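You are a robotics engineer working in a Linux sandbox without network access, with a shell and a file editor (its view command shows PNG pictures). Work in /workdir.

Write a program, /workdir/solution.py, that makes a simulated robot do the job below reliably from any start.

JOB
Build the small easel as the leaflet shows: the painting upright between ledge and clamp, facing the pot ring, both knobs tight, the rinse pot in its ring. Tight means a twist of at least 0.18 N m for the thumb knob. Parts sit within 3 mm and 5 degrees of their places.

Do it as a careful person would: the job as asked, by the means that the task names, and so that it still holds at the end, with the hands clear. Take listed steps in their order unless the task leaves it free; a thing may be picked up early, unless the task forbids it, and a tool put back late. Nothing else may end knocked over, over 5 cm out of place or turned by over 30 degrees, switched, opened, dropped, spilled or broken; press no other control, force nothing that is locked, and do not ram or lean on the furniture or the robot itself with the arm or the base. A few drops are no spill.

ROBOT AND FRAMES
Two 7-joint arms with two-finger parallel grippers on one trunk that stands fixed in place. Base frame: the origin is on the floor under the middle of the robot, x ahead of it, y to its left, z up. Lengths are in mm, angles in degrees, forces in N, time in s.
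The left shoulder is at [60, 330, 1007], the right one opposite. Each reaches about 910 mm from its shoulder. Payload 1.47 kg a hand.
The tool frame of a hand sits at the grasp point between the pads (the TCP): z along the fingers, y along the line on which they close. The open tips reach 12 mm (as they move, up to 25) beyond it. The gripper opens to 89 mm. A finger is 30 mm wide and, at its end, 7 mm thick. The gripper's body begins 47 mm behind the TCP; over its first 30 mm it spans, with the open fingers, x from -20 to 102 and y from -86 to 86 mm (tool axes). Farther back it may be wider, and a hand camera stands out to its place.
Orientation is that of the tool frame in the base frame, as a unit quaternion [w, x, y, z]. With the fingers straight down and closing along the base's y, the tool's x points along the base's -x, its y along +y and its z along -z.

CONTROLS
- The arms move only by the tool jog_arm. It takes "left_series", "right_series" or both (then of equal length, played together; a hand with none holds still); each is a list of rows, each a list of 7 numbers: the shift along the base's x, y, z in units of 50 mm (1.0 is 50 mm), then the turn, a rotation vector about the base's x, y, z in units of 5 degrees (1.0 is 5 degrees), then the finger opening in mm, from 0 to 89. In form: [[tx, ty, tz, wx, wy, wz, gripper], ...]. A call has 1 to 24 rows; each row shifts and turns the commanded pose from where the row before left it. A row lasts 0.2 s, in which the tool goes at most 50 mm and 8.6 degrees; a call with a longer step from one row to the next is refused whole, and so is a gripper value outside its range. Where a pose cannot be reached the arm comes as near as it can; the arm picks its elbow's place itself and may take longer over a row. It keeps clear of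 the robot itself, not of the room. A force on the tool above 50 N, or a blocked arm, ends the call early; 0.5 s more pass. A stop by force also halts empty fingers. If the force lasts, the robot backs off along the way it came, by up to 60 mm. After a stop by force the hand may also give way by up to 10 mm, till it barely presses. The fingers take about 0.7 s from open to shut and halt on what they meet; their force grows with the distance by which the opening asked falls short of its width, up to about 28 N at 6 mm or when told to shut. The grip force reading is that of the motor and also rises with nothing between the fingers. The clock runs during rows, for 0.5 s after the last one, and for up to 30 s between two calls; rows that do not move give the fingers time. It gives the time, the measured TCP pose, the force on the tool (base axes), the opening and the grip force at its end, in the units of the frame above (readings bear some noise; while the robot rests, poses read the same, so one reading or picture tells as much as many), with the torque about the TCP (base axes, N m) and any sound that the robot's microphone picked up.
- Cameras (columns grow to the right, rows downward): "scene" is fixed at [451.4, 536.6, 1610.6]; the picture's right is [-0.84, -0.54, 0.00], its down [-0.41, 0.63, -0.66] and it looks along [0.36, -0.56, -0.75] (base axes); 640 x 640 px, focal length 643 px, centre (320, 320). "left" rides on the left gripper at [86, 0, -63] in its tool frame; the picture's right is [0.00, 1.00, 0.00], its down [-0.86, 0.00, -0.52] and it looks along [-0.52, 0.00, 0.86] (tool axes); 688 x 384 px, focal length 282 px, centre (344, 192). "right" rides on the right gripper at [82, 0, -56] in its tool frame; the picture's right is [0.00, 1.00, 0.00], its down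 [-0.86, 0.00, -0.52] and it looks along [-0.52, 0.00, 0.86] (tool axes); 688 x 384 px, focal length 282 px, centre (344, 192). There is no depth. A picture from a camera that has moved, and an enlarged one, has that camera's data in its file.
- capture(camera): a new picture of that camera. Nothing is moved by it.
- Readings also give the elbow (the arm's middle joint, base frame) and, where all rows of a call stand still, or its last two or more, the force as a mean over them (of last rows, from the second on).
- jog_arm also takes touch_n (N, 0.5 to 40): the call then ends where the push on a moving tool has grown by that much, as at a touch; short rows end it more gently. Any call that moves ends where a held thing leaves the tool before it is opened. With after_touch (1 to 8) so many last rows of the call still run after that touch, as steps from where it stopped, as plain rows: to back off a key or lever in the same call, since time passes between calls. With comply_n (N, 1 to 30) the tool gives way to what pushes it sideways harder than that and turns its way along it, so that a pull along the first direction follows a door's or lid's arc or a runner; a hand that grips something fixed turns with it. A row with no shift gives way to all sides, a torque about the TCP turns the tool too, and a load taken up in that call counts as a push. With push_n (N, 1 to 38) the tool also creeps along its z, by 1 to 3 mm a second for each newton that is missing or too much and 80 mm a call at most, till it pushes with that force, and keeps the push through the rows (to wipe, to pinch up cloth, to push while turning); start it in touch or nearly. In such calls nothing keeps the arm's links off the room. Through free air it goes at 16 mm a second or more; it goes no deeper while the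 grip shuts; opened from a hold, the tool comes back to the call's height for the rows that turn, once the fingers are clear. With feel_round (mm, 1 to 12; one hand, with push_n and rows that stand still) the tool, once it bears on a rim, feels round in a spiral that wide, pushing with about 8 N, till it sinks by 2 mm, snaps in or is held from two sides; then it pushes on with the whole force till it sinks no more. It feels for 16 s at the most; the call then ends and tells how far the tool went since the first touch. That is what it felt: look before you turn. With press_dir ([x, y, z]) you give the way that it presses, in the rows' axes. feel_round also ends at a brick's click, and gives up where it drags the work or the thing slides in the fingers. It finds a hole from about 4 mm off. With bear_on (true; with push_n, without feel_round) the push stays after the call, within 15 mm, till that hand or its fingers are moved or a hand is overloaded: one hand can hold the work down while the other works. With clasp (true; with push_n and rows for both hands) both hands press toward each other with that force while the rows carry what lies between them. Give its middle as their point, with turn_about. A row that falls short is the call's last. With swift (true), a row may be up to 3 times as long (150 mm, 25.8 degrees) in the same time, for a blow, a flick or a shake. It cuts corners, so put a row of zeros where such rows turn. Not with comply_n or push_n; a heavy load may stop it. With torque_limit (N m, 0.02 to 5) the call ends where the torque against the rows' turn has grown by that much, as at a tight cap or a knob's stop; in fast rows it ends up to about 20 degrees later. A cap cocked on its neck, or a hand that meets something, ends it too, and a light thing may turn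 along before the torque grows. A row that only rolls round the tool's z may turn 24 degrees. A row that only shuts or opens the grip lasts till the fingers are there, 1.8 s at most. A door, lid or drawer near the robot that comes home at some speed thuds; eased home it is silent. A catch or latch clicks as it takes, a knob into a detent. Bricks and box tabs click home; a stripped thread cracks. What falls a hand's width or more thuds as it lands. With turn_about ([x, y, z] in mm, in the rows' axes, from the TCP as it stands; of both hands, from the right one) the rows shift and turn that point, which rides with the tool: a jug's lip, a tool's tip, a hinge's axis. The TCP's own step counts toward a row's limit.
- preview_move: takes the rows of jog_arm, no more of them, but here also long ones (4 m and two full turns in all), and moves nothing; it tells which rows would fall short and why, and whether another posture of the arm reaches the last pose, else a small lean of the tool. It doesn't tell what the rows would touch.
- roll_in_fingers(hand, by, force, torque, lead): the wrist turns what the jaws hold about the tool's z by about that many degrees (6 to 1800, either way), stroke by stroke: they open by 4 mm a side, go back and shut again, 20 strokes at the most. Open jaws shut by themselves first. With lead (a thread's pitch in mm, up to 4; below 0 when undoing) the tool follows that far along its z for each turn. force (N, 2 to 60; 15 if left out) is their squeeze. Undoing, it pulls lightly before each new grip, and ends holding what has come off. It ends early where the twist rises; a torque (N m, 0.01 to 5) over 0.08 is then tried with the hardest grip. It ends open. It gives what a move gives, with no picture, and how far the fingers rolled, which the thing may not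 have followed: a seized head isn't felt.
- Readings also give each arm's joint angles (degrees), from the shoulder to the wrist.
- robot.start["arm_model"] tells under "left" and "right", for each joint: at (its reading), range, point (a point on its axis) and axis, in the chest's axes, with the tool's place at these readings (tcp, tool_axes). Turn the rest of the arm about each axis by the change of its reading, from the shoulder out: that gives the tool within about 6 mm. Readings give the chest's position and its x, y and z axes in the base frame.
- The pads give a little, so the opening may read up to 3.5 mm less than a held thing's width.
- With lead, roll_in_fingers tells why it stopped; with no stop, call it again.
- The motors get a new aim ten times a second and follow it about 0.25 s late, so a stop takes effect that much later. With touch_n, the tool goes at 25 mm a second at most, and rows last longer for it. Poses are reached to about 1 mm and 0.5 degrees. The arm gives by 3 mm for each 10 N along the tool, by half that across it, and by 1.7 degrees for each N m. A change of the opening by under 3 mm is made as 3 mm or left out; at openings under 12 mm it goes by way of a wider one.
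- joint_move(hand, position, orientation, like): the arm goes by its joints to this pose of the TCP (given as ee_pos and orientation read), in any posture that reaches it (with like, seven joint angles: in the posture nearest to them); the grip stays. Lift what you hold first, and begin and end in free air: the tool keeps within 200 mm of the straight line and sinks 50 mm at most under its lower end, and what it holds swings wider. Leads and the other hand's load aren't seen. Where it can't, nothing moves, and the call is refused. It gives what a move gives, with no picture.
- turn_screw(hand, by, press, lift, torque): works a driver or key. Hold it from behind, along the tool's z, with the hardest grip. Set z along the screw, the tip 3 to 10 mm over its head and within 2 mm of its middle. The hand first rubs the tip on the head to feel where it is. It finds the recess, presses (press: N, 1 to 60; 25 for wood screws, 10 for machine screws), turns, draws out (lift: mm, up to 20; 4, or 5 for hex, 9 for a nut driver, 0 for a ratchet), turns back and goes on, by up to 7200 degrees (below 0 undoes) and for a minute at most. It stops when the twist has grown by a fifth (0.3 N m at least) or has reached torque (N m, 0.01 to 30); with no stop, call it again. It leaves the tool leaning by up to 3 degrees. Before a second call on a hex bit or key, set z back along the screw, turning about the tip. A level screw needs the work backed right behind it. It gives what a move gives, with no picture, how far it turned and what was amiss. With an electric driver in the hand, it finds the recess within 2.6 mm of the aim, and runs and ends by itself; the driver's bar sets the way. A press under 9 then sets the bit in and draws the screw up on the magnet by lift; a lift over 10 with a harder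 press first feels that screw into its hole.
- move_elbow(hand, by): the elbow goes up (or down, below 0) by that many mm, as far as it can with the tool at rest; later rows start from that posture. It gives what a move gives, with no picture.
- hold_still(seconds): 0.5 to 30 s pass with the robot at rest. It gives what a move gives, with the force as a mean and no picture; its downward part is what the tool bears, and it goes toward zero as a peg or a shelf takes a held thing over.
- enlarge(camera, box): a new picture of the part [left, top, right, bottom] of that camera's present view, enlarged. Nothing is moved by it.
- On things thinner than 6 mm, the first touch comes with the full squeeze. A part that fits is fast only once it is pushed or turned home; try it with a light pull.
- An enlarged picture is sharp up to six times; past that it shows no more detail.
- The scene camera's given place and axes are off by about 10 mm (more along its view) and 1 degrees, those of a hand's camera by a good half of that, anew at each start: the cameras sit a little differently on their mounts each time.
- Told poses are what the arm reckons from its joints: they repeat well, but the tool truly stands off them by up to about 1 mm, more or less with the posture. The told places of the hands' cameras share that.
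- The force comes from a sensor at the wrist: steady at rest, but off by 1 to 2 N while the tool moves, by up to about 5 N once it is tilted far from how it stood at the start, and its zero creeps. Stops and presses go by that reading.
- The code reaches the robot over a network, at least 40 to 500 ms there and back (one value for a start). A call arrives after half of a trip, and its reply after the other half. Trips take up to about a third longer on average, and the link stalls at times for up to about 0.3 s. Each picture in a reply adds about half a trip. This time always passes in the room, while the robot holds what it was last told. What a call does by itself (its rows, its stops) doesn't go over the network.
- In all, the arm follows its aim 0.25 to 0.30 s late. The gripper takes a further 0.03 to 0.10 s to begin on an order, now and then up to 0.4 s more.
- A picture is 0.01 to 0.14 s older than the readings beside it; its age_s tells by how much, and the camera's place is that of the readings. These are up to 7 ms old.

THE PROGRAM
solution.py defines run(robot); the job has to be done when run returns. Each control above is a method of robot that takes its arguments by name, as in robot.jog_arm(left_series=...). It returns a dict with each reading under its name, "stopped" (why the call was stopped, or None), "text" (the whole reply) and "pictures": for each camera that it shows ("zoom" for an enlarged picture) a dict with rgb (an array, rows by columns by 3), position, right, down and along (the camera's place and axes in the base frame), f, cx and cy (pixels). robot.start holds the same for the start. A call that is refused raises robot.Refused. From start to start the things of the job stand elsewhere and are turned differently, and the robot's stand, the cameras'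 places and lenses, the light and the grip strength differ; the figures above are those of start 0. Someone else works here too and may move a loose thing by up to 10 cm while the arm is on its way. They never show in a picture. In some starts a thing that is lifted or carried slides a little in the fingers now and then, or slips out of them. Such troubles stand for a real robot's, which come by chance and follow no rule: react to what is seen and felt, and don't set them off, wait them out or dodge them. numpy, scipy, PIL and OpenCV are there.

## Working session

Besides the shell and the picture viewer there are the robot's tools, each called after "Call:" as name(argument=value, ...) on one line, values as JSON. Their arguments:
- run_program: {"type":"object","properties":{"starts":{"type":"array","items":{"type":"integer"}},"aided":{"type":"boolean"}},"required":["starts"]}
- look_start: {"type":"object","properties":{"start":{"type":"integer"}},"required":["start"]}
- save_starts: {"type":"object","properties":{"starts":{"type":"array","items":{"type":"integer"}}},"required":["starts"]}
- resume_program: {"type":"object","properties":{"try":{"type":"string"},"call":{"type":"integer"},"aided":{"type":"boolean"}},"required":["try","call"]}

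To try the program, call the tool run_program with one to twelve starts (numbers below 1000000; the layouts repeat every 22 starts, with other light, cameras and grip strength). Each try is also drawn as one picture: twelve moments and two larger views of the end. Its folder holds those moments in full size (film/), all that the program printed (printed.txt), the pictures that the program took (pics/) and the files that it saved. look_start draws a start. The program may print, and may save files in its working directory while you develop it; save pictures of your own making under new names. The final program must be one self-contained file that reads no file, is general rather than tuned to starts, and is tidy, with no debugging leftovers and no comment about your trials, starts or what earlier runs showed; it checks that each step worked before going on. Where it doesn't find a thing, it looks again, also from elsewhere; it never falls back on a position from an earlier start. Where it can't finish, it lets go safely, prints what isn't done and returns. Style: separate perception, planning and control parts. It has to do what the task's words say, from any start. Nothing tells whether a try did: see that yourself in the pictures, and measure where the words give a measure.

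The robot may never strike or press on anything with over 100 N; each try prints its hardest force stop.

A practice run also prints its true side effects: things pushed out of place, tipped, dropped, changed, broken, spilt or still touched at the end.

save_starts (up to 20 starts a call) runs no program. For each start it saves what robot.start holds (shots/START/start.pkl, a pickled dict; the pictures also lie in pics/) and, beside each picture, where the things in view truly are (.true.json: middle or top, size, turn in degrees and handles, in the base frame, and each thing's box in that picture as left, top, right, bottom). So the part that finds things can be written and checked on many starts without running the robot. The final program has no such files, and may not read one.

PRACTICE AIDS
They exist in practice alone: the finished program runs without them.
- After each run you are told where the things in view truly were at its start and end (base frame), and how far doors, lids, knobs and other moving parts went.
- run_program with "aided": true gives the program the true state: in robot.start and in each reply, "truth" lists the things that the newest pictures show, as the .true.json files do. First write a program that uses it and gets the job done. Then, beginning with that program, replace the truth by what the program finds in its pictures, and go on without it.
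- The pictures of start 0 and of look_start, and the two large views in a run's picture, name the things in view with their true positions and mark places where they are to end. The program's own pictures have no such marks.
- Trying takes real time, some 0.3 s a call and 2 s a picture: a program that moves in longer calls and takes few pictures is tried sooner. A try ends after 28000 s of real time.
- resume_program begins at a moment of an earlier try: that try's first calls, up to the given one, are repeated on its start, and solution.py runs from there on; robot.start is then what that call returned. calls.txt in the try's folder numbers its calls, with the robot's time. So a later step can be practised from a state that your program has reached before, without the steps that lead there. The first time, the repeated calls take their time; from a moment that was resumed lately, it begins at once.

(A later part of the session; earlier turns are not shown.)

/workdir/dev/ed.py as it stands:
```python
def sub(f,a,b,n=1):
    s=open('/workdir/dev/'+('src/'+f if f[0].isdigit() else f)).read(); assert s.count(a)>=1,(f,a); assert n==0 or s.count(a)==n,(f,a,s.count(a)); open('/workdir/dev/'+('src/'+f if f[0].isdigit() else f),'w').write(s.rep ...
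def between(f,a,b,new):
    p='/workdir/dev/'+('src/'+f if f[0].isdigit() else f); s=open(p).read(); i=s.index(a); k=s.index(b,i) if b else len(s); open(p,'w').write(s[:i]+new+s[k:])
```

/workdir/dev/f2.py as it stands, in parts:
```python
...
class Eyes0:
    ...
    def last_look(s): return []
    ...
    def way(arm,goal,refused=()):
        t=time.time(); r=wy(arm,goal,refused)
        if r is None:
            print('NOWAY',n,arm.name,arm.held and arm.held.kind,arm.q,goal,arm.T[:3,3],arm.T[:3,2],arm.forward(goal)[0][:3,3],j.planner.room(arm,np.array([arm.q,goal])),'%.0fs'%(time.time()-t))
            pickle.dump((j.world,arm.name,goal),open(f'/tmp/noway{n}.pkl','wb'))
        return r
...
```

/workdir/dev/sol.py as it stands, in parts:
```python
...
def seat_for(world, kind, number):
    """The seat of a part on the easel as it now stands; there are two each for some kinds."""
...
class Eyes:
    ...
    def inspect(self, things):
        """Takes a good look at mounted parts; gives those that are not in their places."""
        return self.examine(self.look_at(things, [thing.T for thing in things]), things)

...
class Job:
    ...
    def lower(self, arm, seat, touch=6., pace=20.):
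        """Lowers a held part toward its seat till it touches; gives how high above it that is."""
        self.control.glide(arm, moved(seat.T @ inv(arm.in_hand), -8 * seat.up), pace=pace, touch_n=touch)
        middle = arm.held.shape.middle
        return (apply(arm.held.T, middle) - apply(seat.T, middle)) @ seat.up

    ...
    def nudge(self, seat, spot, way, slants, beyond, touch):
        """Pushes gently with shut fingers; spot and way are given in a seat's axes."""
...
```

```bash
cd /workdir/dev; export OMP_NUM_THREADS=1 OPENBLAS_NUM_THREADS=1; cat f2.py; cat fake.py | head -60
```

```text
# job logic on the kinematic fake, vision stubbed
import sys; from fake import *
import traceback,os
class Eyes0:
    def __init__(s,c,n): s.world=c.world; s.n=n
    def survey(s):
        s.world.things=world_of(s.n).things+[Thing('leaflet',shift(865,200,740)@turn(Z,-90))]; s.world.unseen=[]; s.world.one('base').place=0
    def last_look(s): return []
    def __getattr__(s,k): return lambda *a,**kw: True
def main(n):
    f=Fake(n); f.roll_in_fingers=lambda **k: f.reply(stopped='twist',**{'fingers rolled':2200}); j=Job(f); j.feel_for_stud=lambda arm,seat: j.lower(arm,seat)<5; j.eyes=Eyes0(j.control,n); out=[]
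    co=j.control.close_on; rel=j.control.release
    def close_on(arm,thing,grasp): f.width[arm.name]=grasp.width; return co(arm,thing,grasp)
    def release(arm,gap): f.width[arm.name]=0; return rel(arm,gap)
    j.control.close_on=close_on; j.control.release=release
    pk=j.pick
    def pick(m):
        out.append('%s%s%s:%s%.0f'%(m.thing.kind[:3],'>' if m.seat.on_table else '','^%.0f'%np.degrees(np.arccos(unit(m.pick.poses[-1][:3,3]-m.pick.poses[-3][:3,3])[2])) if m.hook else '',m.arm.name[0],m.cost)); return pk(m)
    rl=j.planner.relay
    def relay(thing,seat):
        t=time.time(); m=rl(thing,seat); out.append('[relay %s %.0fs]'%(thing.kind,time.time()-t))
        if not m:
            P=j.planner; print('NO RELAY',n,thing.kind,thing.middle,j.world.one('base').T[:2,3],yaw_of(j.world.one('base').T[:,0]),{a.name:(len(P.options(a,thing,Seat(thing.T),P.grasps(thing))),len(P.options(a,thing,seat,P.grasps(thing)))) for a in j.world.arms.values()}); raise KeyError
        return m
    j.planner.relay=relay
    wy=j.planner.way
    def way(arm,goal,refused=()):
        t=time.time(); r=wy(arm,goal,refused)
        if r is None:
            print('NOWAY',n,arm.name,arm.held and arm.held.kind,arm.q,goal,arm.T[:3,3],arm.T[:3,2],arm.forward(goal)[0][:3,3],j.planner.room(arm,np.array([arm.q,goal])),'%.0fs'%(time.time()-t))
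            pickle.dump((j.world,arm.name,goal),open(f'/tmp/noway{n}.pkl','wb'))
        return r
    j.planner.way=way
    lv=j.leave
    def leave(m,number,travel=0):
        if m.thing.kind=='knob': out.append('J7=%.0f'%(m.arm.q[6]*m.arm.sense))
        lv(m,number,travel)
        if 'adj' in os.environ: out.append('adj+' if j.planner.adjusting(m.thing,seat_for(j.world,m.thing.kind,number)) else 'ADJ-')
    j.leave=leave
    j.pick=pick; t=time.time()
    try: j.run()
    except KeyError: pass
    except Exception: print(traceback.format_exc()[-900:])
    print(n,j.world.one('base').T[:2,3],round(yaw_of(j.world.one('base').T[:,0])),*out,'calls',f.n,'sim %.0f real %.0f'%(f.t,time.time()-t),flush=True)
for n in map(int,sys.argv[1:]): main(n)
# kinematic stand-in for the robot, for offline checks of plans
from off import *
class Fake:
    class Refused(Exception): pass
    def __init__(s,n):
        s.start=pickle.load(open(f'/workdir/shots/{n}/start.pkl','rb')); s.w=world_of(n); s.t=0; s.n=0
        s.gap={h:89. for h in HANDS}; s.start['truth']=truth(n); s.width={h:0 for h in HANDS}
    def reply(s,**k):
        r=dict(stopped=None,text='',time=s.t,pictures=s.start['pictures'],truth=s.start['truth']); s.n+=1
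        for h,a in s.w.arms.items():
            T=a.forward(a.q)[0]; x,y,z,w=Rotation.from_matrix(T[:3,:3]).as_quat()
            r.update({h+'_ee_pos':T[:3,3],h+'_orientation':[w,x,y,z],h+'_joint angles':a.q.copy(),h+'_finger_gap':max(s.gap[h],s.width[h]),h+'_wrist_force':[0,0,0],h+'_ft_torque':[0,0,0]})
        r.update(k); return r
    def joint_move(s,hand,position,orientation,like):
        a=s.w.arms[hand]; s.t+=1.2+np.abs(a.q-like).max()/70; a.q=np.array(like); return s.reply()
    def jog_arm(s,left_series=None,right_series=None,**k):
        for h,rows in(('left',left_series),('right',right_series)):
            a=s.w.arms[h]
            for r in rows or []:
                T=a.forward(a.q)[0]; G=pose(T[:3,3]+np.array(r[:3])*50,twist(np.r_[0,0,0,np.array(r[3:6])*5])[:3,:3]@T[:3,:3])
                q,ok=a.follow(a.q[None],G); a.q=q[0]; s.gap[h]=r[6]; s.t+=max(.2,norm(r[:3])*2 if 'touch_n' in k else 0)
                if not ok[0]: print('jog falls short',h,a.q)
        s.t+=.6; return s.reply()
    def capture(s,camera): return s.reply()
    def hold_still(s,seconds): s.t+=seconds; return s.reply()
```

```bash
cd /workdir/dev; export OMP_NUM_THREADS=1 OPENBLAS_NUM_THREADS=1; python3 - <<'EOF'
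from ed import *
sub('f2.py','    def last_look(s): return []','    def inspect(s,t): return []')
sub('f2.py','def way(arm,goal,refused=()):','def way(arm,goal):')
sub('f2.py','wy(arm,goal,refused)','wy(arm,goal)')
sub('f2.py',"    j.leave=leave\n","""    j.leave=leave
    nd=j.planner.nudging
    def nudging(*a):
        r=nd(*a); out.append('n:%s%.1f'%(r[0].name[0],r[1].cost) if r else 'NUDGE-'); return r
    j.planner.nudging=nudging
    def all_nudges():
        s=seat_for(j.world,'painting',0)
        for side in(1,-1): j.nudge(s,(side*90,0,60),-side*X,(40,55,70),0,6)
        j.nudge(s,(0,-7,100),Y,(25,40,55),2.5,2.5); j.nudge(seat_for(j.world,'clamp',0),(0,-31.7,20),Y-Z,(0,),3,4); return True
    j.look_over=all_nudges
""")
sub('f2.py',"j.feel_for_stud=lambda arm,seat: j.lower(arm,seat)<5;","j.feel_for_stud=lambda arm,seat: j.lower(arm,seat)<5; j.work_down=lambda *a:None;")
EOF
(python3 f2.py 0 2 4 6 8 10 12 14 16 18 > /tmp/f2a.txt 2>&1 &) ; timeout 560 python3 f2.py 1 3 5 7 9 11 13 15 17 19 > /tmp/f2b.txt 2>&1; sleep 15; cat /tmp/f2a.txt /tmp/f2b.txt | cut -c1-260
```

```text
The easel is built.
0 [605. -74.] 25 bas>:l4 mas:r2 mas:l4 spa:l2 spa:l3 led:l5 pai^30:r8 cla:r1 rai:r2 kno:l1 J7=-52 kno:l1 J7=-60 [relay pot 5s] pot>:l1 pot:r2 n:l1.2 n:l1.1 n:r0.9 n:r0.9 calls 217 sim 381 real 25
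The easel is built.
2 [ 605. -104.] 30 bas>:l2 mas:l2 mas:r2 spa:l2 spa:r2 led:l5 pai^18:r5 cla:r1 rai:r2 kno:l2 J7=-60 kno:l1 J7=-70 pot:r5 n:l1.2 n:l1.0 n:r0.9 n:r0.9 calls 210 sim 371 real 19
The easel is built.
4 [ 605. -104.] 20 bas>:r1 mas:r2 mas:l3 spa:l2 spa:r2 led:l5 pai^26:r7 cla:r1 rai:r2 kno:l3 J7=-47 kno:l3 J7=-55 pot:r4 n:l1.5 n:l1.1 n:r1.2 n:r1.3 calls 200 sim 353 real 18
NOWAY 6 right None [ -48.5   10.3   15.8  126.8   74.6  107.3 -137.5] [  52.5   79.1  -34.5   43.4  138.4   33.2 -112.5] [ 481.9 -309.5 1055.9] [0.2 1.  0.1] [715.1 250.2 839.8] [64.4 21.8] 1s
The easel is built.
6 [605. -92.] 25 bas>:r2 mas:r2 mas:l5 spa:l2 spa:r2 led:l5 pai:r7 cla:r1 rai:r2 kno:l2 J7=-52 kno:l5 J7=-60 pot:r6 n:l1.2 n:l1.1 n:r0.9 n:r0.9 calls 217 sim 378 real 21
The easel is built.
8 [605. -92.] 25 bas>:l2 mas:l2 mas:r2 spa:l2 spa:l2 led:l5 pai:r10 cla:r1 rai:r2 kno:l2 J7=-52 kno:l1 J7=-63 [relay pot 5s] pot>:l1 pot:r1 n:l1.2 n:l1.1 n:r0.9 n:r0.9 calls 221 sim 383 real 26
The easel is built.
10 [605. -86.] 20 bas>:r1 mas:r2 mas:l3 spa:l2 spa:l2 led:l5 pai:r6 cla:r1 rai:r2 kno:l2 J7=-47 kno:l1 J7=-55 pot:r6 n:l1.5 n:l1.1 n:r1.1 n:r1.3 calls 198 sim 346 real 18
NOWAY 12 right pot [ 56.8  46.  -20.2  72.6   3.8  73.8 -47.5] [20.9 44.8 -9.  74.7 24.4 60.  90. ] [530.1  62.6 840.7] [-0.  -0.3 -1. ] [ 692.2 -109.8  841.7] [35.6 23.6] 7s
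The easel is built.
12 [605. -86.] 25 bas>:r3 bas>:r1 mas:l2 mas:r2 spa:l2 spa:r2 led:l5 pai:r7 cla:r1 rai:r2 kno:l2 J7=-52 kno:l1 J7=-60 [relay pot 5s] pot>:l1 pot:r2 n:l1.2 n:l1.1 n:r0.9 n:r0.9 calls 224 sim 394 real 35
NOWAY 14 right None [ -14.6    6.5  -21.5  123.1   67.   104.4 -135. ] [ 55.3  82.1 -45.6  46.2 -23.8  -4.9  72.5] [ 478.3 -338.6 1040.5] [ 0.2  1.  -0.2] [729.7 235.2 844. ] [44.  31.2] 6s
The easel is built.
14 [605. -98.] 25 bas>:r3 bas>:r2 mas:l2 mas:r2 spa:l2 spa:r2 led:l5 pai^22:r6 cla:r1 rai:r2 kno:l2 J7=-52 kno:l1 J7=-63 pot:r6 n:l1.2 n:l1.1 n:r1.1 n:r1.3 calls 214 sim 378 real 27
The easel is built.
16 [605. -80.] 25 bas>:r1 mas:l2 mas:r2 spa:l2 spa:r2 led:l5 pai^26:r7 cla:r1 rai:r2 kno:l2 J7=-50 kno:l1 J7=-37 pot:r5 n:l1.2 n:l1.1 n:r0.9 n:r0.9 calls 206 sim 361 real 18
The easel is built.
18 [605. -80.] 25 bas>:r2 mas:l2 mas:r2 spa:l2 spa:r2 led:l5 pai^26:r7 cla:r1 rai:r2 kno:l2 J7=-52 kno:l1 J7=-60 [relay pot 5s] pot>:l1 pot:r2 n:l1.2 n:l1.1 n:r0.9 n:r0.9 calls 219 sim 390 real 28
NOWAY 1 right pot [ 34.7  70.5  19.3  54.7  38.2  -4.3 -57.6] [ -11.6   56.1   15.3   68.6   48.    75.9 -120. ] [711.7 231.7 848. ] [ 0.6  0.7 -0.5] [ 697.5 -158.7  849. ] [36.  24.9] 5s
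The easel is built.
1 [ 605. -116.] 30 bas>:r1 mas:l2 mas:r2 spa:l2 spa:r2 led:l5 pai^14:r4 cla:r1 rai:r2 kno:l2 J7=-60 [relay knob 1s] kno>:l2 kno:l2 J7=-70 pot:r4 n:l1.2 n:r1.1 n:r0.9 n:r0.9 calls 221 sim 385 real 30
The easel is built.
3 [ 605. -104.] 25 bas>:r2 mas:l2 mas:r2 spa:l2 spa:r2 led:l5 pai^14:r4 cla:r1 rai:r2 kno:l2 J7=-52 kno:l1 J7=-62 [relay pot 5s] pot>:l1 pot:r2 n:l1.2 n:l1.1 n:r0.9 n:r0.9 calls 217 sim 382 real 28
The easel is built.
5 [605. -92.] 30 bas>:r1 mas:l2 mas:r2 spa:l2 spa:r2 led:l5 pai^10:r4 cla:r1 rai:r2 kno:l1 J7=-57 kno:l1 J7=-67 [relay pot 5s] pot>:l1 pot:r2 n:l1.2 n:r1.1 n:r0.9 n:r0.9 calls 219 sim 382 real 29
The easel is built.
7 [605. -86.] 20 bas>:r1 mas:r2 mas:l3 spa:l2 spa:l2 led:l5 pai^18:r5 cla:r1 rai:r2 kno:l2 J7=-137 kno:l1 J7=-55 [relay pot 5s] pot>:l1 pot:r2 n:l1.4 n:l1.1 n:r0.9 n:r0.9 calls 215 sim 371 real 32
NOWAY 9 right None [ -63.5   12.6   39.3  131.1   76.8   97.2 -140. ] [ 53.4  75.  -25.5  44.4 -67.4  17.5 102.5] [ 491.  -257.9 1033.1] [0.2 1.  0.1] [710.6 241.9 844. ] [115.3  31.2] 7s
The easel is built.
9 [605. -98.] 30 bas>:l1 mas:l2 mas:r2 spa:l2 spa:r2 led:l5 pai^14:r4 cla:r1 rai:r2 kno:l1 J7=-57 kno:l2 J7=-45 pot:r5 n:l1.2 n:l1.1 n:r0.9 n:r0.9 calls 213 sim 375 real 31
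The easel is built.
11 [605. -86.] 25 bas>:l3 mas:r2 mas:l5 spa:l2 spa:r2 led:l6 pai^30:r8 cla:r1 rai:r2 kno:l2 J7=-52 kno:l1 J7=-60 [relay pot 6s] pot>:l1 pot:r2 n:l1.2 n:l1.1 n:r0.9 n:r0.9 calls 223 sim 392 real 31
The easel is built.
13 [595. -98.] 25 bas>:r2 mas:r2 mas:l3 spa:l2 spa:r2 led:l5 pai:r8 cla:r1 rai:r2 kno:l2 J7=-55 [relay knob 1s] kno>:l2 kno:l2 J7=-62 [relay pot 5s] pot>:l1 pot:r2 n:l1.2 n:l1.1 n:r0.9 n:r0.9 calls 231 sim 402 real 29
The easel is built.
15 [605. -92.] 20 bas>:r1 mas:r2 mas:l3 spa:l2 spa:r2 led:l5 pai:r6 cla:r1 rai:r2 kno:l2 J7=-47 kno:l1 J7=-55 pot:r5 n:l1.5 n:l1.1 n:r0.9 n:r0.9 calls 200 sim 355 real 18
The easel is built.
17 [ 605. -110.] 25 bas>:l3 mas:l2 mas:r2 spa:l2 spa:l2 led:l5 pai^22:r6 cla:r1 rai:r2 kno:l2 J7=-55 kno:l1 J7=-65 [relay pot 6s] pot>:l1 pot:r2 n:l1.2 n:l1.1 n:r0.9 n:r0.9 calls 221 sim 386 real 30
The easel is built.
19 [ 605. -104.] 30 bas>:r1 mas:l2 mas:r2 spa:l2 spa:r2 led:l5 pai:r12 cla:r1 rai:r2 kno:l2 J7=-60 kno:l1 J7=-70 [relay pot 5s] pot>:l1 pot:r2 n:l1.2 n:r1.0 n:r0.9 n:r0.9 calls 218 sim 382 real 24
```

```bash
cd /workdir; ls; wc -l dev/src/*; ls runs | tail -20
```

```text
__pycache__
dev
pics
runs
shots
solution.py
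start0
   162 dev/src/00_head.py
   295 dev/src/10_parts.py
   159 dev/src/20_robot.py
    56 dev/src/25_world.py
   223 dev/src/30_perception.py
   221 dev/src/32_search.py
   355 dev/src/40_planning.py
   180 dev/src/45_ways.py
   124 dev/src/50_control.py
   300 dev/src/60_eyes.py
   368 dev/src/70_job.py
  2443 total
009_start8
009_start9
010_start6
011_start6
012_start6
013_start12
013_start6
014_start0
014_start1
014_start13
014_start7
015_start0
016_start0
017_start0
018_start1
018_start12
018_start3
018_start5
019_start12
020_start12
```

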